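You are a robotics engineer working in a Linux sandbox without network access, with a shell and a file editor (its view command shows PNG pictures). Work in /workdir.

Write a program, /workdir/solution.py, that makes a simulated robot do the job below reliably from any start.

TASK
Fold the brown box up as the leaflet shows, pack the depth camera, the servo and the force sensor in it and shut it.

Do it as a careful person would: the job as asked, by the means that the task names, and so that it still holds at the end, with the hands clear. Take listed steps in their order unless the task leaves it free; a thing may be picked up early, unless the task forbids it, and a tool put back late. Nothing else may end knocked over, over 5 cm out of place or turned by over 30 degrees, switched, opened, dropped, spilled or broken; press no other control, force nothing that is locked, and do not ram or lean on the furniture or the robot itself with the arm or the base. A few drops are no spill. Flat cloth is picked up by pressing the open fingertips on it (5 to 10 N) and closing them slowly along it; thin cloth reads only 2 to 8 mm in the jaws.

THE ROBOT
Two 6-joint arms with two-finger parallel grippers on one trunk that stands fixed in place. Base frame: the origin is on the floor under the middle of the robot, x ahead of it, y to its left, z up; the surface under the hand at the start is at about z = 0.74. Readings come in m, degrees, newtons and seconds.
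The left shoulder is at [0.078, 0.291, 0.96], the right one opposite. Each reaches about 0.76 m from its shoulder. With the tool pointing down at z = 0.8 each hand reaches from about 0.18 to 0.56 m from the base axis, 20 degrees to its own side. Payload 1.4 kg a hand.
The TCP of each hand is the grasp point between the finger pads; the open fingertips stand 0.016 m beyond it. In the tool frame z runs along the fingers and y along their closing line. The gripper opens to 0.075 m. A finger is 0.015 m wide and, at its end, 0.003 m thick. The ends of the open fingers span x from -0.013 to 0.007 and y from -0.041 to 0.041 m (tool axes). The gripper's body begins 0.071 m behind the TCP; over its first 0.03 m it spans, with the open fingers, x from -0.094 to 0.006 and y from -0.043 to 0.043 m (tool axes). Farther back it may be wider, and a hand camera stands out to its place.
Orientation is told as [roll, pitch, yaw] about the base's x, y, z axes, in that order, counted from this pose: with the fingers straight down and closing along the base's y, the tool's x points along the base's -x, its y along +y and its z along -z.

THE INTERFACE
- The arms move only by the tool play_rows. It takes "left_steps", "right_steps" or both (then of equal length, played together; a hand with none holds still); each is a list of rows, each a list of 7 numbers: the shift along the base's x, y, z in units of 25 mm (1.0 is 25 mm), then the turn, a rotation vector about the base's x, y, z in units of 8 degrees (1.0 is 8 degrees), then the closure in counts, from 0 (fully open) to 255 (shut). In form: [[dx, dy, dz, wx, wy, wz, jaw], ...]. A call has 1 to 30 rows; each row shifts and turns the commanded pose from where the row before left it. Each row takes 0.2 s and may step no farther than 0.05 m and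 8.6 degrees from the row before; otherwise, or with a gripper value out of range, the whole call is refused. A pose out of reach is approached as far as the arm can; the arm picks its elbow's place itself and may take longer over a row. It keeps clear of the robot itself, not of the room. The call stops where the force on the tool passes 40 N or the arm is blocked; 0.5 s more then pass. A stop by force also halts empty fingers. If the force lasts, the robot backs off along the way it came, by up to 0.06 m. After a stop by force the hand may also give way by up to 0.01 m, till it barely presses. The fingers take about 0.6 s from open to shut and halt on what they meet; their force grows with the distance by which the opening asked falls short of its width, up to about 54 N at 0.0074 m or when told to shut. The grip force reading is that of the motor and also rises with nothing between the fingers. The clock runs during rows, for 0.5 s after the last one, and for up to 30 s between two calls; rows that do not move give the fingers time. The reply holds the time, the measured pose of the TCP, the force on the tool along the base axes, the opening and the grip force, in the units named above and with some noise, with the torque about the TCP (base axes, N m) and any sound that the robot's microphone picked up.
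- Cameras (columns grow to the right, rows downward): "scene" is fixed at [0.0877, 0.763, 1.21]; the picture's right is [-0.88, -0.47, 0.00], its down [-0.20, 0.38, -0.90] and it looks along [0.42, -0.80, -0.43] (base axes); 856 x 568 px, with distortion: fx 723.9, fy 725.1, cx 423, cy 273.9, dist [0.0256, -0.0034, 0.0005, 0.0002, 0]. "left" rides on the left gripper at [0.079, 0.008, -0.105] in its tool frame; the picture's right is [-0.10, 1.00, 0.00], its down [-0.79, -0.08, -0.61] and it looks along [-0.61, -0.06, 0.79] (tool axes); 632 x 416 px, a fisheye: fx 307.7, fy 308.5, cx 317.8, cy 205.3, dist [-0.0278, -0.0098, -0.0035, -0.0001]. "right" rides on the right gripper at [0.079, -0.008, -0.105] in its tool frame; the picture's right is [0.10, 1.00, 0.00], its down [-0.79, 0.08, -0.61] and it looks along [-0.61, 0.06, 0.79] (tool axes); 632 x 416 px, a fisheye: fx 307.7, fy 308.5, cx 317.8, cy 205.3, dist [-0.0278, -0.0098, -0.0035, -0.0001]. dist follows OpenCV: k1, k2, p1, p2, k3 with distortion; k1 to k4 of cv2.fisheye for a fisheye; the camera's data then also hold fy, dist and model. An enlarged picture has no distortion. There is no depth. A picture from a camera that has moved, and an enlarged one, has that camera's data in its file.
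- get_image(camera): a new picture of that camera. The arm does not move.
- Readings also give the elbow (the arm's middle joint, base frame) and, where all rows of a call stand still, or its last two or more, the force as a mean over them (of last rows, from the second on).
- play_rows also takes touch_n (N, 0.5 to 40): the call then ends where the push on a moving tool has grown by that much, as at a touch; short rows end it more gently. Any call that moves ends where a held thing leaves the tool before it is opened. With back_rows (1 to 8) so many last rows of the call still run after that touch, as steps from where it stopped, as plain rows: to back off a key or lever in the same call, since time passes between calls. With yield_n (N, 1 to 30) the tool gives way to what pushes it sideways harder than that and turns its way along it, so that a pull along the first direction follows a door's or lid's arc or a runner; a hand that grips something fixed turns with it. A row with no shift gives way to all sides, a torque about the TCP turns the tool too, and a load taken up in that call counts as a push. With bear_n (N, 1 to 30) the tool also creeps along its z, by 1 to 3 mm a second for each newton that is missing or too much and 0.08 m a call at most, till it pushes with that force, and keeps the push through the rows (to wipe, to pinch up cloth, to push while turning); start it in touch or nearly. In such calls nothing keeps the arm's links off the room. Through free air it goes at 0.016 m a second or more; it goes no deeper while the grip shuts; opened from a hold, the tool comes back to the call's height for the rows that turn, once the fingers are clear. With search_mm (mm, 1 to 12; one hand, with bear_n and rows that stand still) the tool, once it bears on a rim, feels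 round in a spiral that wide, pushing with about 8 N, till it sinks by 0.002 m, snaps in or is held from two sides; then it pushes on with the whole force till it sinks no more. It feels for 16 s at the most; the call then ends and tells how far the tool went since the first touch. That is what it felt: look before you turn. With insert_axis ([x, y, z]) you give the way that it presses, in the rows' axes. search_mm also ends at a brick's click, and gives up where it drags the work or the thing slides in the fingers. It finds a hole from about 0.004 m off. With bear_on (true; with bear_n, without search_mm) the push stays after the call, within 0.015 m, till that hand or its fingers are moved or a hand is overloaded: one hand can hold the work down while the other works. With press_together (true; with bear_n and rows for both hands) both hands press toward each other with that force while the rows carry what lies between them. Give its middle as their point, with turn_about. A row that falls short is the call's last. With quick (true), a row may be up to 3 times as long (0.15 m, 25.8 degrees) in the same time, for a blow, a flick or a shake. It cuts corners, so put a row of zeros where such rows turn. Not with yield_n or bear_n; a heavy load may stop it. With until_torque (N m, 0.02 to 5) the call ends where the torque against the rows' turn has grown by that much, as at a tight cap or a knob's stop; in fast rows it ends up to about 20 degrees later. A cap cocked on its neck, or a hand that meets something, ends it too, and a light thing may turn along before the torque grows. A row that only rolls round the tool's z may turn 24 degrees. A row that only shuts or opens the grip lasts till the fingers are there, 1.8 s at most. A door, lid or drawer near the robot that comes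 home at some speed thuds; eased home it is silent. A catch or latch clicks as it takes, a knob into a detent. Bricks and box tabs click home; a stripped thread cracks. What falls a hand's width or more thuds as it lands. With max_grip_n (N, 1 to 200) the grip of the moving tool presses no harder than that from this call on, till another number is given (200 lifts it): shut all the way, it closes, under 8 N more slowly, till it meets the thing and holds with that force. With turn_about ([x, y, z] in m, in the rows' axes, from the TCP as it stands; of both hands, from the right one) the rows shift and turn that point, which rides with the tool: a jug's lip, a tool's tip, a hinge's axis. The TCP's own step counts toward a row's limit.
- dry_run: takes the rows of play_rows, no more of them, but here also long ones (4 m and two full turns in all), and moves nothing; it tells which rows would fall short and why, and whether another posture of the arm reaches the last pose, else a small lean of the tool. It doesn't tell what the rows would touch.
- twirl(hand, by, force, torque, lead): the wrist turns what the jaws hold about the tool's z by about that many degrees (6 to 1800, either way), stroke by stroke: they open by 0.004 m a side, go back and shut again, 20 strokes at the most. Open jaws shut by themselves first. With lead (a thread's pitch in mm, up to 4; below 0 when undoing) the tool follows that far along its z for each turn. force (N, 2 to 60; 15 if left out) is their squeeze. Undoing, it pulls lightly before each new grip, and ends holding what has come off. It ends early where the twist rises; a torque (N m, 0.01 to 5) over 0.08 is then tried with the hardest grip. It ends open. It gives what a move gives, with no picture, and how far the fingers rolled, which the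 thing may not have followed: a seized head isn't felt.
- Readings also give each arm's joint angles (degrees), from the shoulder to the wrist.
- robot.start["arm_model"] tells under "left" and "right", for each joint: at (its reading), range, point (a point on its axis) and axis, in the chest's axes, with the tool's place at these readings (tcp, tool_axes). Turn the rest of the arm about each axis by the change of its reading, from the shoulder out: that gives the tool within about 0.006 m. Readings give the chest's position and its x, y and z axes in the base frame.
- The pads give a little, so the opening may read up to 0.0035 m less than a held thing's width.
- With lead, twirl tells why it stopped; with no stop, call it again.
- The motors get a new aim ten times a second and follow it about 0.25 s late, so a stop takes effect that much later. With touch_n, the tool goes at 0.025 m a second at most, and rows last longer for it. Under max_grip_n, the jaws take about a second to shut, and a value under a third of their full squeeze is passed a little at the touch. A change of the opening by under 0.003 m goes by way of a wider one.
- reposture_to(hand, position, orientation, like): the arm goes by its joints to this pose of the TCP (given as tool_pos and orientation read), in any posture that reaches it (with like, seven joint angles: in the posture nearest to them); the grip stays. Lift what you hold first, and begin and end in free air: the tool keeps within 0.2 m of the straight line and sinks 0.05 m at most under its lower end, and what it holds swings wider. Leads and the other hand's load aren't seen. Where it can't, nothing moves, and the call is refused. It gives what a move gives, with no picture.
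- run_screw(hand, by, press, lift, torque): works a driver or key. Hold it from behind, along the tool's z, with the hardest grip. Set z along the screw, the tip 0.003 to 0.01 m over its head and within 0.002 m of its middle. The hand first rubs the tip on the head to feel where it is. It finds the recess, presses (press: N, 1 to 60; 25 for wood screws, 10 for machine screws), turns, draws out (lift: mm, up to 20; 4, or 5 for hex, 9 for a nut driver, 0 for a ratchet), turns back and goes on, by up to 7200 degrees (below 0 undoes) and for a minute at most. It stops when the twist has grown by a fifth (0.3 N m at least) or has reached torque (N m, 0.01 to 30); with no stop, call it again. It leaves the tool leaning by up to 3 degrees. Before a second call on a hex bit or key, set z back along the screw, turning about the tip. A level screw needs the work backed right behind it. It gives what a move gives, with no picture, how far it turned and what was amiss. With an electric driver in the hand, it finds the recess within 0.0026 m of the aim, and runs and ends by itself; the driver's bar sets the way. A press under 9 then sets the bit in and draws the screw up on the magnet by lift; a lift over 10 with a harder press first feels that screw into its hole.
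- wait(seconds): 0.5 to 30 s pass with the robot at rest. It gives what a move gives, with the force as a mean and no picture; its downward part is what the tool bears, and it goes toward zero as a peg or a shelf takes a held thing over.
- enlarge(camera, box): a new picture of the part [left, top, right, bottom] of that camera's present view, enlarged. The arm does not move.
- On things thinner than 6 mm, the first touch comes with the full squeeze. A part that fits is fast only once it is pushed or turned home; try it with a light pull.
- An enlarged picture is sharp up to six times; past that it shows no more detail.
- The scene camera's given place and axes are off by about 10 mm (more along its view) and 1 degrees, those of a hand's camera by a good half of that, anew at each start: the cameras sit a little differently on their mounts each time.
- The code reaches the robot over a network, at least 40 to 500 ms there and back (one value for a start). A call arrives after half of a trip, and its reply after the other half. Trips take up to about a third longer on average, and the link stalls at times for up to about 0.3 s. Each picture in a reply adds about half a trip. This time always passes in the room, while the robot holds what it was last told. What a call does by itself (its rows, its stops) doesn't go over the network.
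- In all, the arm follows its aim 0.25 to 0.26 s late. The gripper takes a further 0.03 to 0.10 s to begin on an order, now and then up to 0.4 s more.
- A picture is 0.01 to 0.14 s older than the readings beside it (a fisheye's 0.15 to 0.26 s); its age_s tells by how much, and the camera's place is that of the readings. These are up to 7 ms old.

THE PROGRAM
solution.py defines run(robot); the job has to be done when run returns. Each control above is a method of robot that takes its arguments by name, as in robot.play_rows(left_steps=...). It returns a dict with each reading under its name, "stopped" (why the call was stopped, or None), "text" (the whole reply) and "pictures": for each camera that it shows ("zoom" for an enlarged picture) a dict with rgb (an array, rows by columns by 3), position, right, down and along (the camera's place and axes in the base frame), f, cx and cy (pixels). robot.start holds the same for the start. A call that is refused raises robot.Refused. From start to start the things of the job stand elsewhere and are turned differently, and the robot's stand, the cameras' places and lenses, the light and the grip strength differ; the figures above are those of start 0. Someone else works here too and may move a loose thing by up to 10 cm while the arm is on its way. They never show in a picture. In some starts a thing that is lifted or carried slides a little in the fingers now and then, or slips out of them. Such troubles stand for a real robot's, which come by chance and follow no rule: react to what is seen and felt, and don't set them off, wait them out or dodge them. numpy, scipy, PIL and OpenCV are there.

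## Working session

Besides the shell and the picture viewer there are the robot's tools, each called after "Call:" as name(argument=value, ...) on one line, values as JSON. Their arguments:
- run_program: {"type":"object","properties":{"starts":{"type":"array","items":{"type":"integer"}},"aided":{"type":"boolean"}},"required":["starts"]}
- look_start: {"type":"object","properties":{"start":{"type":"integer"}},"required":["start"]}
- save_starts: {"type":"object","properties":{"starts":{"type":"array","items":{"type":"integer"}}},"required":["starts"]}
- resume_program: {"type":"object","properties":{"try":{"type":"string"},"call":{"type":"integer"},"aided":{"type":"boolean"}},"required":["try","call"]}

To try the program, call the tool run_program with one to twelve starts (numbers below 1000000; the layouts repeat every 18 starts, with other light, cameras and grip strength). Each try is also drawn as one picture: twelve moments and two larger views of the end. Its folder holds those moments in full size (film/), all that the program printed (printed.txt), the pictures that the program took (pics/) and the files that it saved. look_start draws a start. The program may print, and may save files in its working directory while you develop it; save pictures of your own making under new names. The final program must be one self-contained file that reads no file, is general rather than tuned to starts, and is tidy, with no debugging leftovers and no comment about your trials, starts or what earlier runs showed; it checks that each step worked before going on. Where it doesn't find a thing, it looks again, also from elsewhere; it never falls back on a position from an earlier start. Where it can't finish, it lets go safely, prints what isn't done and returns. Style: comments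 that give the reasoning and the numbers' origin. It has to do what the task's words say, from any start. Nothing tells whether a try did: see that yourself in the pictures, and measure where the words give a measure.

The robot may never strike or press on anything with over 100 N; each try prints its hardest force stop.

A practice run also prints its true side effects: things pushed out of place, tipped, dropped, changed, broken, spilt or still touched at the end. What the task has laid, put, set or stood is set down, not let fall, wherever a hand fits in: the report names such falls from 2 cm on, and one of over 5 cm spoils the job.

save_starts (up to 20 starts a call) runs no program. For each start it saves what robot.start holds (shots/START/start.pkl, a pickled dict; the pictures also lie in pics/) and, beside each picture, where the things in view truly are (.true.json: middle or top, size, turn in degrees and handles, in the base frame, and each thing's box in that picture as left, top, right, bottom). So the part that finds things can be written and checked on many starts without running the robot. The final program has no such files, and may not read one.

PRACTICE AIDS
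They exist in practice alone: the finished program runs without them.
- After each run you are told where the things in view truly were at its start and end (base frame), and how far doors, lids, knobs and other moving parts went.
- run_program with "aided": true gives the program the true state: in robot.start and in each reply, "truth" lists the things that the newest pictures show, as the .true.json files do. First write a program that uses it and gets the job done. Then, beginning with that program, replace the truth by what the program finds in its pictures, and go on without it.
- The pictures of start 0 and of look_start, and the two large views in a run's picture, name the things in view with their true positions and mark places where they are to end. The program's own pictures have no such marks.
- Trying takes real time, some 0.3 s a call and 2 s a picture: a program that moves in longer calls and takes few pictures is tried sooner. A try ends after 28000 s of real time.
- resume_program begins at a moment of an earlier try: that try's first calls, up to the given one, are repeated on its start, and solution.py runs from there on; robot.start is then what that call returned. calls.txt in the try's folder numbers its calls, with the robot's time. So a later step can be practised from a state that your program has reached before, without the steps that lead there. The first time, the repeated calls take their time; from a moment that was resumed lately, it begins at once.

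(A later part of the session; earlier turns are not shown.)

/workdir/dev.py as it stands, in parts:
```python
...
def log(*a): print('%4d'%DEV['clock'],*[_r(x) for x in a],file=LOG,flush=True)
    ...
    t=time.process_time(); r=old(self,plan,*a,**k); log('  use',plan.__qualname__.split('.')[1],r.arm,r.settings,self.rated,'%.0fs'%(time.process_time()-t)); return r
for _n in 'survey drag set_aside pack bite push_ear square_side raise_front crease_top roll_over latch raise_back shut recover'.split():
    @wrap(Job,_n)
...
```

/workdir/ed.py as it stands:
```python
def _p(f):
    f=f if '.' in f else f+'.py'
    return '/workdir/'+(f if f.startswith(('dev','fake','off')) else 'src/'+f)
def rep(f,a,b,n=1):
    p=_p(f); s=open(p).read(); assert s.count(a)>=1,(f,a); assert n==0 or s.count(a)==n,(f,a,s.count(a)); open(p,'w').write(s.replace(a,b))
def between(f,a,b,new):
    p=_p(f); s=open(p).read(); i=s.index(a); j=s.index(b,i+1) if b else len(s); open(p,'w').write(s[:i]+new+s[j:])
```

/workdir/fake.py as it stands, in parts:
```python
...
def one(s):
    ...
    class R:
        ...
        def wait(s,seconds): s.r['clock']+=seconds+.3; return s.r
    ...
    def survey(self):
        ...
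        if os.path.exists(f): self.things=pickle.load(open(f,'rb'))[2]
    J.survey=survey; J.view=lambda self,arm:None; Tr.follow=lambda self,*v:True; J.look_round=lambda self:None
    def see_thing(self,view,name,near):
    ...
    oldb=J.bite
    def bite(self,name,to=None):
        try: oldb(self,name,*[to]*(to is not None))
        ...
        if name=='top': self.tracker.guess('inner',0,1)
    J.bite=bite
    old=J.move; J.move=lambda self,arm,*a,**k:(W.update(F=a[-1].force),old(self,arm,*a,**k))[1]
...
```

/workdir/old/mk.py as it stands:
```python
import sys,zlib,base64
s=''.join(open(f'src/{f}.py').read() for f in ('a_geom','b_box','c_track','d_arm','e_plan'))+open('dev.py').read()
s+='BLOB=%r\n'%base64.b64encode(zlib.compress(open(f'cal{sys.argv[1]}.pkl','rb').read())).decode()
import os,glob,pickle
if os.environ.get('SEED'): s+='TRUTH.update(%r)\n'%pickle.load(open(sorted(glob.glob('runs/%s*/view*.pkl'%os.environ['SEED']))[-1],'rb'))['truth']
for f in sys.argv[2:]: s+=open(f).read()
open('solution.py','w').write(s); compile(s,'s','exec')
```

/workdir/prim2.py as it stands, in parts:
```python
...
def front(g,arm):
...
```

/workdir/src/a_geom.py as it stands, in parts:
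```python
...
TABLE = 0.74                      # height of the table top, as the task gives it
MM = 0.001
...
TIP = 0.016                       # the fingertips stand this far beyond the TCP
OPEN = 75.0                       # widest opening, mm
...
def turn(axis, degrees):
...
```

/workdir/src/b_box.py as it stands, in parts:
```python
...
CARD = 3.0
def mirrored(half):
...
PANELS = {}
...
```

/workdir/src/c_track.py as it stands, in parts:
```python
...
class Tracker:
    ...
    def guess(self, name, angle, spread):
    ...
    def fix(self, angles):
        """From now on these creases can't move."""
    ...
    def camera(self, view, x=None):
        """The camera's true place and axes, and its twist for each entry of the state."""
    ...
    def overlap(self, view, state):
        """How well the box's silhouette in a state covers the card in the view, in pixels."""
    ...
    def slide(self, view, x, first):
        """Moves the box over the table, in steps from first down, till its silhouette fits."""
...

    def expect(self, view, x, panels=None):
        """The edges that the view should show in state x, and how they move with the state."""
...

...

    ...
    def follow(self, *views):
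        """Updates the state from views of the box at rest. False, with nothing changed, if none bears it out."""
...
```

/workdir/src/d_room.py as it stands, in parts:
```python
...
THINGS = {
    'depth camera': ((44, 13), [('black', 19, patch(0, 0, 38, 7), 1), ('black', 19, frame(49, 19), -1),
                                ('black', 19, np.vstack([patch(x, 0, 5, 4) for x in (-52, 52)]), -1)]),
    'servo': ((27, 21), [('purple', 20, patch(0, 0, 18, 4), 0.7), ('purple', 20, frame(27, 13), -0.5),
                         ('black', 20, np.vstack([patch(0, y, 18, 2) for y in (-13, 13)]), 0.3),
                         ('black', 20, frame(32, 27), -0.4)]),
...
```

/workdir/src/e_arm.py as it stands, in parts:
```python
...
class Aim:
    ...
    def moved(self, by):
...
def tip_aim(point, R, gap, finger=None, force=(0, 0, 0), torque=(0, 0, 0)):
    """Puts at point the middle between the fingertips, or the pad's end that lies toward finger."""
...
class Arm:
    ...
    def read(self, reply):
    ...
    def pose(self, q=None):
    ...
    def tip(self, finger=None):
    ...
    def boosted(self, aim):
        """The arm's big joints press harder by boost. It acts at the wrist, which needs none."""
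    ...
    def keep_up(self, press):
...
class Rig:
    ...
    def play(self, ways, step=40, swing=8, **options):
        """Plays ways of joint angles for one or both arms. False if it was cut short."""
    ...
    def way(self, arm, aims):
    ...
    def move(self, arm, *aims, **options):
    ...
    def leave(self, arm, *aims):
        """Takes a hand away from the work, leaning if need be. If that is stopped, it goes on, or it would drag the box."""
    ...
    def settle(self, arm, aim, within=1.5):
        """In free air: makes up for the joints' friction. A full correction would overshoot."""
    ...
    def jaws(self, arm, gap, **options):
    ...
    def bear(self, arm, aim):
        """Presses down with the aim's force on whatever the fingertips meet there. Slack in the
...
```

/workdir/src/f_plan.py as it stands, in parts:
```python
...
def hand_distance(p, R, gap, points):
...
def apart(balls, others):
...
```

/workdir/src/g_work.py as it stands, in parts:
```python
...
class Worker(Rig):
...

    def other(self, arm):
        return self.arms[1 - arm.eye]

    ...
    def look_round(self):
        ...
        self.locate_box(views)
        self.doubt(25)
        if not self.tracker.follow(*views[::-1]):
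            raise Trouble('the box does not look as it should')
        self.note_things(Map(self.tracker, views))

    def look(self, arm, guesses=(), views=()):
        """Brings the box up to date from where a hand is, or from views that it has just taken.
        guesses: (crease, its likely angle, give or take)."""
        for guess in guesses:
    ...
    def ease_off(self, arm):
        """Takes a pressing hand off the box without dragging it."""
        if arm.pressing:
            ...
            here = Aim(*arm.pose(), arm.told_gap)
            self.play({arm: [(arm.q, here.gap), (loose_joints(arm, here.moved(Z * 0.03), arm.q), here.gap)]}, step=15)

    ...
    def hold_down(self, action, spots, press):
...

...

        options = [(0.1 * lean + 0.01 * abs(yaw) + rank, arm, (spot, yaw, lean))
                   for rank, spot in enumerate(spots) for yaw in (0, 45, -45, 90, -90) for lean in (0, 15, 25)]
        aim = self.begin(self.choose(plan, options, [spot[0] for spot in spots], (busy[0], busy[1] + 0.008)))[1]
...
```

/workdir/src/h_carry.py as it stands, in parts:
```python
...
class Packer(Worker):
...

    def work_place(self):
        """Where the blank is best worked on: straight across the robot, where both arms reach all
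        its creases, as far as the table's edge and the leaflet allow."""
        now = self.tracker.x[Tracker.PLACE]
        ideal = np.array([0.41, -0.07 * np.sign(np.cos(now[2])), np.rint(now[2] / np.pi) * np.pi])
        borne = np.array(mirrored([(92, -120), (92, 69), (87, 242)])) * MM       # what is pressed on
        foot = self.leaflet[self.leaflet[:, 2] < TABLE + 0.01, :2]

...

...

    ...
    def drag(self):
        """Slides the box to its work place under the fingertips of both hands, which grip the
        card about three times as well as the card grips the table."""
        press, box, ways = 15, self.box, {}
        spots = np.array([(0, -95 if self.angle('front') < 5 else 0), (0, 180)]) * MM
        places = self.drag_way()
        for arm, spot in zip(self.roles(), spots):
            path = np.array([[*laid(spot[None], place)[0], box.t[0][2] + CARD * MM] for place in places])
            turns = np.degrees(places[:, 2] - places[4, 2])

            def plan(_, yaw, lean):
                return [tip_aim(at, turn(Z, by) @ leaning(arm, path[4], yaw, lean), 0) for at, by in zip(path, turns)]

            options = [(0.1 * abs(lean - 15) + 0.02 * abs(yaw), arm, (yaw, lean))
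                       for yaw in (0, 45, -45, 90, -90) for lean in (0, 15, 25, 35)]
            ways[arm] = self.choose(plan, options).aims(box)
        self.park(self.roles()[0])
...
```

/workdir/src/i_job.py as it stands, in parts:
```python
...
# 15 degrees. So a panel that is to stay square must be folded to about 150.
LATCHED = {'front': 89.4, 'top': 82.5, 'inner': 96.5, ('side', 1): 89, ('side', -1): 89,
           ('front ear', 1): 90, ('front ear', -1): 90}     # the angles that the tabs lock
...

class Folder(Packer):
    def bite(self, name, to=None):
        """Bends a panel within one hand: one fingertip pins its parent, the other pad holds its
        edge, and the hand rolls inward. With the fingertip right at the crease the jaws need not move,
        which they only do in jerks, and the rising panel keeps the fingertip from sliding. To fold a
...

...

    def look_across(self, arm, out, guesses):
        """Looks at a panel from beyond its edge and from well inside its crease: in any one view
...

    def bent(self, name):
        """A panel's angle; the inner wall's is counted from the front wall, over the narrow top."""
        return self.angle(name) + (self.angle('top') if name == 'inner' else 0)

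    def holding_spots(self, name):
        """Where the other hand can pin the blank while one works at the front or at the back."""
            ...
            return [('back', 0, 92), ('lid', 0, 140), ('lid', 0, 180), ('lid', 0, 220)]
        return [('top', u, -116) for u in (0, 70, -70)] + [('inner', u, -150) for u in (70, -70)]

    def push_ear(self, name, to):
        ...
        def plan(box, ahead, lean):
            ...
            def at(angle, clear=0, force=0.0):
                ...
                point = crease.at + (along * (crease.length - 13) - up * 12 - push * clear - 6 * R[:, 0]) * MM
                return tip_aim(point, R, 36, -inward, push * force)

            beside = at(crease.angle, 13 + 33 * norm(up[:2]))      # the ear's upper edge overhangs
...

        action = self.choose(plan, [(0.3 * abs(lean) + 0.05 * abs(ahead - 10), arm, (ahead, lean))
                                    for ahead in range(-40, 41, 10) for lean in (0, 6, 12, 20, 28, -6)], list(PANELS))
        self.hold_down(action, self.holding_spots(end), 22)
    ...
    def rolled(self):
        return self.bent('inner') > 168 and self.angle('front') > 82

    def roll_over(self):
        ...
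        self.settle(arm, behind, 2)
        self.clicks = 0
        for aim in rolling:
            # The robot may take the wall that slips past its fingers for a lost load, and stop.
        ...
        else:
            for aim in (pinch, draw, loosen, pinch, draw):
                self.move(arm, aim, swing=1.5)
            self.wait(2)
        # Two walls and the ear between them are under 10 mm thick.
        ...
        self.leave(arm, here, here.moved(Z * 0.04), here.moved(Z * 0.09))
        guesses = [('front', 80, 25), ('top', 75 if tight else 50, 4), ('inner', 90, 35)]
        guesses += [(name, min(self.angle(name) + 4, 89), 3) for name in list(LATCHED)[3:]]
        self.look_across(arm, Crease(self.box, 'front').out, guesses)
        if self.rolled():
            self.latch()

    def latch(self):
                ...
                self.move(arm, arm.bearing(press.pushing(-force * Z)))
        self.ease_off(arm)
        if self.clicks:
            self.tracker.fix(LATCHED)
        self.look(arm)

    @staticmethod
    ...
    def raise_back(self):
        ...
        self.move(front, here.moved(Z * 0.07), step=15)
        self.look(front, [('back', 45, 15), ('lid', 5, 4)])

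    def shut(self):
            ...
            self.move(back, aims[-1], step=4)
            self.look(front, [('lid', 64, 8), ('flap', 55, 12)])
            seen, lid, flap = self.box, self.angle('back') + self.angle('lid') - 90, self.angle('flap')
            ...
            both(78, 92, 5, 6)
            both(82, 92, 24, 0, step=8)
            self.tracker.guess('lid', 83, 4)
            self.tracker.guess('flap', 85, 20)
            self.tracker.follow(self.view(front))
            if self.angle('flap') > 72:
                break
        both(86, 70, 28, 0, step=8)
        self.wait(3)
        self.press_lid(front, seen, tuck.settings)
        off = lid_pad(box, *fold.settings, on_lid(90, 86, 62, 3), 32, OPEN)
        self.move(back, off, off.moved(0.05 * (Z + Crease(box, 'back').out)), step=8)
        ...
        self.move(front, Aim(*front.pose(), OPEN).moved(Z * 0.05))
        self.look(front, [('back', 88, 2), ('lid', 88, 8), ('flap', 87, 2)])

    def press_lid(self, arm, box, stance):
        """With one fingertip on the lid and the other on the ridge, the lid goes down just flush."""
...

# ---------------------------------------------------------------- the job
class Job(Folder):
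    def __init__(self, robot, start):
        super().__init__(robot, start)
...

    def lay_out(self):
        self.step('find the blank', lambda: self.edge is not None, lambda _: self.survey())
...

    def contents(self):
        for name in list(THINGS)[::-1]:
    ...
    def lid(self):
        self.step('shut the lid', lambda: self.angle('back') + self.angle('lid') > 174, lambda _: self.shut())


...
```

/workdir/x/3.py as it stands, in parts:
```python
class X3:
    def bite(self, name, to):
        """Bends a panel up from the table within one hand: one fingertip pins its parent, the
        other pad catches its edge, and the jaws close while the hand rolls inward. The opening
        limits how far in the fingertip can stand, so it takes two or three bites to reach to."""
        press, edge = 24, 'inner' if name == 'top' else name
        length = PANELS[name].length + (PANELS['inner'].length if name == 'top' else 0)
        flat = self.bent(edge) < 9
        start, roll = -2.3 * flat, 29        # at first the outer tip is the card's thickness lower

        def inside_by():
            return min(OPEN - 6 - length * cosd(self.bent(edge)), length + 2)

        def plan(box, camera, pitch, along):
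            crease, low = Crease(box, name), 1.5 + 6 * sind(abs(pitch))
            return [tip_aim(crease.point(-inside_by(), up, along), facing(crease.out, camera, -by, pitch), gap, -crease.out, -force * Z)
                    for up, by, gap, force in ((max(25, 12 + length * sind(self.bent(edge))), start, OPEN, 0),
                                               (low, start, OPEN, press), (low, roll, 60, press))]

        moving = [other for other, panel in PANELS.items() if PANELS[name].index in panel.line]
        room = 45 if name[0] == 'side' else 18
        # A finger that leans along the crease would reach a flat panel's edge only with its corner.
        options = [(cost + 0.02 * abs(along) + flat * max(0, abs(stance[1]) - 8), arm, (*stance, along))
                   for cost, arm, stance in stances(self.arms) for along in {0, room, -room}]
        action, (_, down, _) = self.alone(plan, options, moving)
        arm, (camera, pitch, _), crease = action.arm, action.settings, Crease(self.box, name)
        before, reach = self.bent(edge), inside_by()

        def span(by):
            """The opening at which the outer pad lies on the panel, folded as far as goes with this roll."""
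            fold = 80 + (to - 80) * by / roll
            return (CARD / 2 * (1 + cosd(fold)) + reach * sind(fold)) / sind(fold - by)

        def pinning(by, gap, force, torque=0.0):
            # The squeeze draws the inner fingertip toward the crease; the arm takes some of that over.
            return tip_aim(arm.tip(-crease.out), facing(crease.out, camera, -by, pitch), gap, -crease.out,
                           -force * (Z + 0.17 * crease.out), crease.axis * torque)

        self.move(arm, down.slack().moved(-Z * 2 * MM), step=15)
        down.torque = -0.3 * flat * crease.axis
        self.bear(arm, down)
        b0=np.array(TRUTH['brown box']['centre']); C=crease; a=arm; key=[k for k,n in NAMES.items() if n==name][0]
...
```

```bash
cd /workdir
cp -r src old/src_068; python3 - <<'E'
from ed import *
between('i_job','''    def bite(self, name, to=None):''','''    def look_across(self''','''    def bite(self, name, to):
        """Bends a panel toward an angle within one hand: one fingertip pins its parent, the other pad
        holds its edge, and the hand rolls inward. The squeeze draws the fingertip into the crease, where
        it can't slide. To fold a standing panel right over, it stands farther in, and the jaws do the work."""
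        edge = 'inner' if name == 'top' else name
        length = 49.5 if name == 'top' else PANELS[name].length
        flat, over = self.bent(edge) < 13, self.bent(edge) > 40
        start = -3 * flat                  # at first the outer tip is a card's thickness lower

        def inside_by():
            return min(OPEN - 6 - length * cosd(self.bent(edge)), length + 2) if over else 4

        def width():
            return inside_by() + length * cosd(self.bent(edge)) + CARD / 2 * sind(self.bent(edge))

        def press(by):
            return np.interp(by, [20, 45], [22, 16])

        def plan(box, camera, pitch, along, roll):
            crease, low, wide = Crease(box, name), 1.5 + 6 * sind(abs(pitch)), min(OPEN, width() + 9)
            return [tip_aim(crease.point(-inside_by(), up, along), facing(crease.out, camera, -by, pitch), gap, -crease.out, -force * Z)
                    for up, by, gap, force in ((max(25, 12 + length * sind(self.bent(edge))), start, wide, 0),
                                               (low, start, wide, press(0)), (low, roll, wide - 12, press(roll)))]

        room = 45 if name[0] == 'side' else 18
        # A finger that leans along the crease would reach a flat panel's edge only with its corner.
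        options = [(cost + 0.02 * abs(along) + flat * max(0, abs(stance[1]) - 8) + 2.5 * less, arm, (*stance, along, roll))
                   for cost, arm, stance in stances(self.arms) for along in (0, room, -room)
                   for less, roll in enumerate([29] if over else np.minimum([50, 44, 38, 32], to))]
        action, (_, down, _) = self.alone(plan, options, carried_by(name))
        arm, crease, before, roll = action.arm, Crease(self.box, name), self.bent(edge), action.settings[3]
        self.bear(arm, down)
        # The links flex under the press, unseen by the readings: so the roll is counted from the pose as now read.
        landed, pivot = arm.pose()[1], arm.tip(-crease.out)

        def pinning(by, gap, force):
            # The squeeze draws the inner fingertip toward the crease; the arm takes some of that over.
            return arm.boosted(tip_aim(pivot, turn(crease.axis, by - start) @ landed, gap, -crease.out,
                                       -force * (Z + np.interp(by, [start, 8], [0, 0.1]) * crease.out)))

        def span(by):
            """The opening for a roll: a hard squeeze on a flat panel, else what folds it as far as goes or is wanted."""
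            if over:
                fold = 80 + (to - 80) * by / roll
                return (CARD / 2 * (1 + cosd(fold)) + inside_by() * sind(fold)) / sind(fold - by)
            return length - 9 if flat else max(0, 2 + length * cosd(to - roll))

        # The jaws close slowly, or their jolt would stop the call.
        for gap, enough in zip(width() - np.array([1.5, 4.5, 7.5, 10.5]), (10, 8, 0) if flat else (2, 0)):
            going = self.play({arm: [(arm.told_q, now) for now in np.arange(gap, arm.told_gap, 1.2)[::-1]]}, max_grip_n=200)
            if arm.grip > enough or not going:
                break
        if flat and going and self.VAR == 0:
            going = self.play({arm: [(arm.told_q, now) for now in np.arange(span(0), arm.told_gap, 1.2)[::-1]]}, max_grip_n=200)
        # The roll goes in short calls, so that the press can be kept up between them.
        rolled = start
        for rolls in np.linspace(start, roll, 33)[1:].reshape(8, -1):
            if flat and not (going and arm.grip > 1):
                break
            # While friction alone holds the fingertip, the hand must not pull on it; later it must not let the box wander.
            pivot = np.where(Z + (before + rolled < 18), arm.tip(-crease.out), pivot)
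            gaps, grip = [span(by) for by in rolls], 7 if over else 200 if flat else 22
            if flat and self.VAR == 1 and rolled == start:
                gaps = [arm.told_gap] * 4
            if flat and self.VAR == 2:
                gaps = np.linspace(arm.told_gap, span(0), 5)[1:]
            if flat and self.VAR == 3:
                grip = 30
            aims = [pinning(by, max(now, arm.gap - 3) if over else arm.gap, press(by)) for by, now in zip(rolls, gaps)]
            going = self.play({arm: [(q, now) for (q, _), now in zip(self.way(arm, aims), gaps)]}, max_grip_n=grip)
            rolled = rolls[-1]
            if going:
                arm.keep_up(press(rolled))
        if arm.grip > 1 or not flat:
            self.wait(3)
        if not flat and span(roll) + 3 < arm.gap < inside_by() * cosd(roll) + length * (0.33 if over else 1):
            self.jaws(arm, span(roll), max_grip_n=16 if over else 35)
        if not flat:
            self.wait(4)
        arm.boost, arm.told_gap, folded = 0, arm.gap, over or not flat and arm.gap < span(roll) + 10
        self.leave(arm, pinning(rolled, arm.gap, 10), pinning(rolled, min(OPEN, length + 20), 6), pinning(rolled, OPEN, 0).moved(Z * 0.01),
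                   pinning(rolled / 2, OPEN, 0).moved(Z * 0.05), pinning(0, OPEN, 0).moved(Z * 0.075))
        guesses = [('top', 6, 3), ('inner', 12, 10)] if name == 'top' else [(name, min(75, 0.55 * to) if folded else before + 15, 25)]
        # A side that is folded right over levers its ears back against the flat walls.
        guesses += [(ear, self.angle(ear) - 1, 4) for ear in carried_by(name)[1:] if not flat and name != 'top']
        self.look_across(arm, crease.out, guesses)

''')
rep('i_job','''        if not flat and span(roll) + 3 < arm.gap < inside_by() * cosd(roll) + length * (0.33 if over else 1):
            self.jaws(arm, span(roll), max_grip_n=16 if over else 35)
        if not flat:
            self.wait(4)''','''        if not flat and arm.gap < inside_by() * cosd(roll) + length * (0.33 if over else 1):
            self.jaws(arm, span(roll), max_grip_n=16 if over else 35)
            self.wait(4)''')
rep('i_job',"class Folder(Packer):\n","class Folder(Packer):\n    VAR = 2\n\n")
# ears
rep('i_job','''                return tip_aim(point, R, 36, -inward, push * force)
''','''                aim = tip_aim(point, R, 36, -inward, push * force)
                # A fingertip that scrapes over the blank would catch in a crease.
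                lowest = aim.p[2] + (R[2, 2] * TIP - np.abs(R[2, :2]) @ [0.006, 0.021]) - box.t[0][2]
                return aim.moved(Z * max(0, 9 * MM - lowest))
''')
rep('i_job','''        action = self.choose(plan, [(0.3 * abs(lean) + 0.05 * abs(ahead - 10), arm, (ahead, lean))
''','''        def tight(*stance):
            beside = plan(self.box, *stance)[1]
            return max(0, 5 - hand_distance(beside.p, beside.R, beside.gap, points).min())

        points = self.obstacles()
        action = self.choose(plan, [(0.3 * abs(lean) + 0.05 * abs(ahead - 10) + 3 * tight(ahead, lean), arm, (ahead, lean))
''')
rep('i_job','''        return [('top', u, -116) for u''','''        if self.tracker.fixed:
            return [('base', u, -35) for u in (0, 45, -45)] + [('top', u, -118) for u in (0, 70, -70)]
        return [('top', u, -116) for u''')
# ease_off higher
rep('g_work',"here.moved(Z * 0.03), arm.q)","here.moved(Z * max(0.03, TABLE + 0.06 - here.at[2])), arm.q)")
rep('g_work','"""Takes a pressing hand off the box without dragging it."""','"""Takes a pressing hand off the box without dragging it, and up over its walls."""')
# roll_over / latch
rep('i_job','''        return self.bent('inner') > 168 and self.angle('front') > 82
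''','''        """The rolled inner wall is hard to see, but nothing else keeps the front wall upright."""
        return self.angle('front') > 82
''')
rep('i_job','''        self.clicks = 0
        for aim in rolling:''','''        self.clicks *= self.rolled()
        for aim in rolling:''')
rep('i_job','''            for aim in (pinch, draw, loosen, pinch, draw):
                self.move(arm, aim, swing=1.5)
''','''            for aim in (pinch, draw, loosen, pinch, draw):
                self.move(arm, aim, swing=1.5)
''')
rep('i_job','''        if self.rolled():
            self.latch()
''','''        if self.rolled() and self.clicks < 2:
            self.latch()
        if self.rolled() and self.clicks:
            self.tracker.fix(LATCHED)
            self.look(arm)
''')
rep('i_job',"('inner', 90, 35)]","('inner', 102, 4) if tight else ('inner', 60, 25)]")
rep('i_job','''        self.ease_off(arm)
        if self.clicks:
            self.tracker.fix(LATCHED)
        self.look(arm)
''','''        self.ease_off(arm)
''')
rep('i_job',"'top': 82.5, 'inner': 96.5","'top': 83, 'inner': 96")
# shut
rep('i_job','''            both(82, 92, 24, 0, step=8)
            self.tracker.guess('lid', 83, 4)
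            self.tracker.guess('flap', 85, 20)
            self.tracker.follow(self.view(front))
            if self.angle('flap') > 72:
                break
''','''            # A flap that stands on the ridge holds the finger up.
            tucked = front.force[2] < 13
            both(82 if tucked else passing, 92, 24, 0, step=8)
            if tucked:
                break
''')
rep('i_job',"self.look(front, [('lid', 64, 8), ('flap', 55, 12)])","self.look(front, [('lid', 64, 8), ('flap', self.angle('flap'), 3)])")
rep('i_job',"""        self.look(front, [('back', 88, 2), ('lid', 88, 8), ('flap', 87, 2)])
""","""        self.tracker.guess('lid', 90, 8)
        self.look_round()
""")
rep('i_job',"""        self.look(front, [('back', 45, 15), ('lid', 5, 4)])
""","""        self.tracker.guess('back', 45, 15)
        self.look_round()
""")
rep('i_job','''        self.press_lid(front, seen, tuck.settings)
''','''        self.press_lid(front, self.flush(seen, *tuck.settings))
''')
between('i_job','''    def press_lid(self, arm, box, stance):''','''

# ---------------------------------------------------------------- the job''','''    def flush(self, box, camera, pitch):
        """With one fingertip on the lid and the other on the ridge, the lid goes down just flush."""
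        crease = Crease(box, 'front')
        aim = tip_aim(self.ridge(box), facing(crease.out, camera, 0, pitch), 16, crease.out).moved(-crease.out * 2 * MM)
        return [aim.moved(Z * 0.035), aim.pushing(-14 * Z)]

    def press_lid(self, arm, aims):
        self.move(arm, aims[0], step=12)
        self.settle(arm, aims[0], 2)
        arm.pressing = True
        self.bear(arm, aims[1])
        self.wait(6)

    def press_again(self):
        action, aims = self.alone(self.flush, stances(self.roles()[:1]), list(PANELS))
        self.press_lid(action.arm, aims)
        self.wait(20)
        self.look_round()
''')
rep('i_job','''        return self.angle(name) + (self.angle('top') if name == 'inner' else 0)''','''        return self.angle(name) + (name == 'inner') * self.angle('top') + (name == 'lid') * self.angle('back')''')
rep('i_job','''"""A panel's angle; the inner wall's is counted from the front wall, over the narrow top."""''','''"""A panel's angle; the inner wall's is counted from the front wall, and the lid's from the base."""''')
# tracker sweep
rep('c_track','''    def expect(self, view, x, panels=None):''','''    def sweep(self, views, first, second):
        """Sets two creases, of which one hangs on the other, to where the silhouette fits best."""
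        creases, x, rated = [self.crease(first), self.crease(second)], self.x.copy(), []
        for view in views:
            view.camera = self.camera(view)[:2]
        for x[creases] in np.radians(np.mgrid[0:91:10, 0:101:10].reshape(2, -1).T):
            rated.append((sum(self.overlap(view, x[self.BOX]) for view in views), *x[creases]))
        self.x[creases] = max(rated)[1:]

    def expect(self, view, x, panels=None):''')
rep('g_work','''        self.doubt(25)
''','''        self.doubt(25)
        if self.angle('back') > 5:
            self.tracker.sweep(views, 'back', 'lid')
            self.locate_box(views)
            self.tracker.sweep(views, 'back', 'lid')
            self.tracker.guess('back', self.angle('back'), 6)
            self.tracker.guess('lid', self.angle('lid'), 6)
''')
# place
rep('h_carry','''    def work_place(self):
        """Where the blank is best worked on: straight across the robot, where both arms reach all
        its creases, as far as the table's edge and the leaflet allow."""''','''    def work_place(self, borne):
        """Where the blank is best worked on: straight across the robot, where both arms reach all its
        creases, as far as the leaflet allows, and so that the table bears those of its points (mm) that are pressed on."""''')
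rep('h_carry','''        borne = np.array(mirrored([(92, -120), (92, 69), (87, 242)])) * MM       # what is pressed on
''','''        borne = np.array([*mirrored([(92, -120), (92, 69), (0, 170)]), *borne]) * MM
''')
rep('h_carry','''        """Slides the box to its work place under the fingertips of both hands, which grip the
        card about three times as well as the card grips the table."""
        press, box, ways = 15, self.box, {}
        spots = np.array([(0, -95 if self.angle('front') < 5 else 0), (0, 180)]) * MM
        places = self.drag_way()
        for arm, spot in zip(self.roles(), spots):
            path = np.array([[*laid(spot[None], place)[0], box.t[0][2] + CARD * MM] for place in places])
            turns = np.degrees(places[:, 2] - places[4, 2])

            def plan(_, yaw, lean):
                return [tip_aim(at, turn(Z, by) @ leaning(arm, path[4], yaw, lean), 0) for at, by in zip(path, turns)]

            options = [(0.1 * abs(lean - 15) + 0.02 * abs(yaw), arm, (yaw, lean))
                       for yaw in (0, 45, -45, 90, -90) for lean in (0, 15, 25, 35)]
''','''        """Slides the box to its work place under the fingertips of both hands, which grip the card
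        better than the card grips the table. The farther apart they stand, the better they turn it."""
        press, box, ways, places = 15, self.box, {}, self.drag_way()
        turns = np.degrees(places[:, 2] - places[4, 2])
        ahead = (-35, -15, 0) if self.angle('front') > 5 else (-100,) if self.bent('inner') > 3 else (-145, -95)

        def path(v):
            return np.array([[*laid(np.array([(0, v * MM)]), place)[0], box.t[0][2] + CARD * MM] for place in places])

        for arm, spots in zip(self.roles(), (ahead, (225, 195, 160))):
            def plan(_, v, yaw, lean):
                return [tip_aim(at, turn(Z, by) @ leaning(arm, path(v)[4], yaw, lean), 0) for at, by in zip(path(v), turns)]

            options = [(4 * rank + 0.1 * abs(lean - 15) + 0.02 * abs(yaw), arm, (v, yaw, lean))
                       for rank, v in enumerate(spots) if self.on_table(path(v)).min() > 12
                       for yaw in (0, 45, -45, 90, -90) for lean in (0, 15, 25, 35)]
''')
between('i_job','''    def bent(self, name):''','''    def holding_spots''','')
rep('g_work','''    def other(self, arm):''','''    def bent(self, name):
        """A panel's angle; the inner wall's is counted from the front wall, and the lid's from the base."""
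        return self.angle(name) + (name == 'inner') * self.angle('top') + (name == 'lid') * self.angle('back')

    def other(self, arm):''')
between('i_job','''    def lay_out(self):''','''    def contents(self):''','''    def lay(self, *borne):
        """Clears the work place of things, and lays the box there."""
        self.folding, self.place = False, self.work_place(borne)
        for name in THINGS:
            self.step(f'set the {name} aside', lambda: name not in self.things or not self.in_the_way(name, self.things[name]),
                      lambda _: self.set_aside(name), 5)
        # The arms can mostly make do with a box that didn't quite get there.
        with suppress(Trouble):
            self.step('lay the box straight', lambda: self.off_place() < 25, lambda _: self.drag(), 4)
        self.folding = True

    def lay_out(self):
        self.step('find the blank', lambda: self.edge is not None, lambda _: self.survey())
        for name in THINGS:
            self.step(f'find the {name}', lambda: name in self.things, lambda _: self.look_round(), 2)
        self.lay()

    def sides(self):
        for name in (('side', 1), ('side', -1)):
            self.bend('fold a side up', name, 76, 81, lambda _: self.bite(name, 151), 14)

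    def fold_ears(self, ear, wanted):
        for name in ((ear, 1), (ear, -1)):
            # An ear short of square overhangs its wall's crease, and that wall then jams on it.
            self.bend('fold an ear in', name, 83, wanted, lambda tried: self.push_ear(name, min(153 + 3 * tried, 162)), 6)

    def ears(self):
        self.lay()
        self.fold_ears('back ear', 84.5)
        self.fold_ears('front ear', 84.5)
        for name in (('side', 1), ('side', -1)):
            self.bend('square a side', name, 60, 78, lambda _: self.square_side(name), 4)

    def front_wall(self):
        self.step('crease the inner wall', lambda: self.bent('inner') > 12.5, lambda _: self.bite('top', 42), 8)
        self.step('raise the front wall', lambda: self.angle('front') > 30, lambda _: self.raise_front())
        self.step("crease the wall's top", lambda: self.angle('top') > 32, lambda _: self.crease_top())

    def inner_wall(self):
        self.step('roll the inner wall over till its tabs click', lambda: self.tracker.fixed, lambda _: self.roll_over(), 5)

    def fold_wing(self, name):
        self.bend('fold a wing in', name, 82, 86, lambda _: self.bite(name, 153 + 8 * (self.angle(name) > 78)), 14)

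    def wings(self):
        near = self.roles()[0].side
        self.lay((87 * near, 215), (20, 245), (-20, 245))
        self.fold_wing(('wing', near))
        self.step('fold the flap in', lambda: self.angle('flap') > 48, lambda _: self.bite('flap', 102), 12)
        self.lay()
        self.fold_wing(('wing', -near))

    def back_wall(self):
        self.lost = True                   # the ears are looked at anew, in case they were brushed
        self.fold_ears('back ear', 83)
        self.step('raise the back wall', lambda: self.angle('back') > 35, lambda _: self.raise_back())

''')
rep('i_job','''        self.step('shut the lid', lambda: self.angle('back') + self.angle('lid') > 174, lambda _: self.shut())
''','''        self.bend('shut the lid', 'lid', 174, 177.5, lambda _: self.press_again() if self.bent('lid') > 165 else self.shut(), 5)
''')
rep('dev',"raise_back shut recover","raise_back shut press_again recover")
between('fake','''    def bite(self,name,to=None):''','''    J.bite=bite''','''    def bite(self,name,to):
        a=self.angle(name)
        try: oldb(self,name,to)
        except M['Trouble'] as e:
            if 'no posture' in str(e): raise
        self.tracker.guess(name,a+22 if a<40 else {'flap':60}.get(name,82 if name[0]=='side' else 90),1)
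        if name=='top': self.tracker.guess('inner',0,1)
''')
rep('fake',"J.look_round=lambda self:None","J.look_round=lambda self:self.park(*self.arms)")
E
python3 mk.py && (python3 fake.py 6 8 & python3 fake.py 11 3; wait) 2>&1 | tail -20; grep -h "use push\|use drag\|PLACE" runs/fk_{8,11}/log.txt
```

```text
6 clock 1137 cpu 49 LIMIT 0 TRUNK 0 aside 0
11 clock 1199 cpu 53 LIMIT 0 TRUNK 0 aside 1
3 clock 1139 cpu 34 LIMIT 0 TRUNK 0 aside 0
8 clock 1192 cpu 51 LIMIT 0 TRUNK 0 aside 2
  37   use drag left [-145 0 15] [0 33.5 43.7] 0s
  37   use drag right [225 45 25] [2 11.9 48.2] 0s
  78 PLACE [430 70 -180] edge [100 0] 319
 295   use push_ear right [20 0] [2.5 8.6 47.5] 0s
 324   use push_ear right [-20 12] [5.1 13.8 44.5] 1s
 342   use push_ear left [10 0] [0 14.3 50.2] 0s
 377   use push_ear left [-10 0] [1 13.1 53] 0s
  18   use drag right [-145 0 15] [0 39.2 56.4] 0s
  18   use drag left [225 0 15] [0 17.7 56.4] 0s
  50 PLACE [410 -70 0] edge [100 0] 253
 274   use push_ear left [-20 6] [3.3 12.4 48.2] 0s
 305   use push_ear left [30 -6] [2.8 12.5 45.8] 0s
 342   use push_ear right [-10 0] [1 16.9 53] 0s
 377   use push_ear right [10 0] [0 13 50.2] 0s
```

```bash
cd /workdir && python3 - <<'E'
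from ed import *
rep('g_work','''                   for rank, spot in enumerate(spots) for yaw in (0, 45, -45, 90, -90) for lean in (0, 15, 25)]''','''                   for rank, spot in enumerate(spots) if self.on_table(self.box.point(spot[0], [*spot[1:], 0])) > 10
                   for yaw in (0, 45, -45, 90, -90) for lean in (0, 15, 25)]''')
E
grep "^ *[0-9]* [A-Z]" runs/fk_6/log.txt | awk '{printf "%s:%s ",$1,$2}' ; cat > x/6.py <<'E'
def experiment(job):
    job.lay_out()
    k = int(abs(job.robot.start['left_tool_pos'][0]) * 1e4)
    near = job.roles()[0].side
    for name in (('side', -near), ('side', near), ('wing', -near), ('wing', near), 'flap', 'top'):
        k += 1
        job.VAR = k % 4
        log('VAR', job.VAR)
        try:
            if job.off_place() > 40: job.drag()
            job.bite(name, 42 if name == 'top' else 151)
        except Trouble:
            job.recover()
    return True
E
X=x/6.py python3 mk.py
```

```text
0:STAGE 0:DRAG 36:PLACE 36:STAGE 36:BITE 62:BITE 104:BITE 146:BITE 170:BITE 212:BITE 258:STAGE 258:PUSH_EAR 289:PUSH_EAR 307:PUSH_EAR 341:PUSH_EAR 359:SQUARE_SIDE 383:SQUARE_SIDE 394:STAGE 394:BITE 423:RAISE_FRONT 466:CREASE_TOP 512:STAGE 512:ROLL_OVER 578:LATCH 589:STAGE 589:BITE 619:BITE 662:BITE 704:BITE 727:BITE 768:BITE 808:BITE 832:BITE 875:BITE 917:STAGE 917:RECOVER 922:RAISE_BACK 969:STAGE 969:PACK 986:PACK 1003:PACK 1031:STAGE 1031:SHUT 1137:STAGE 1137:DONE 
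```

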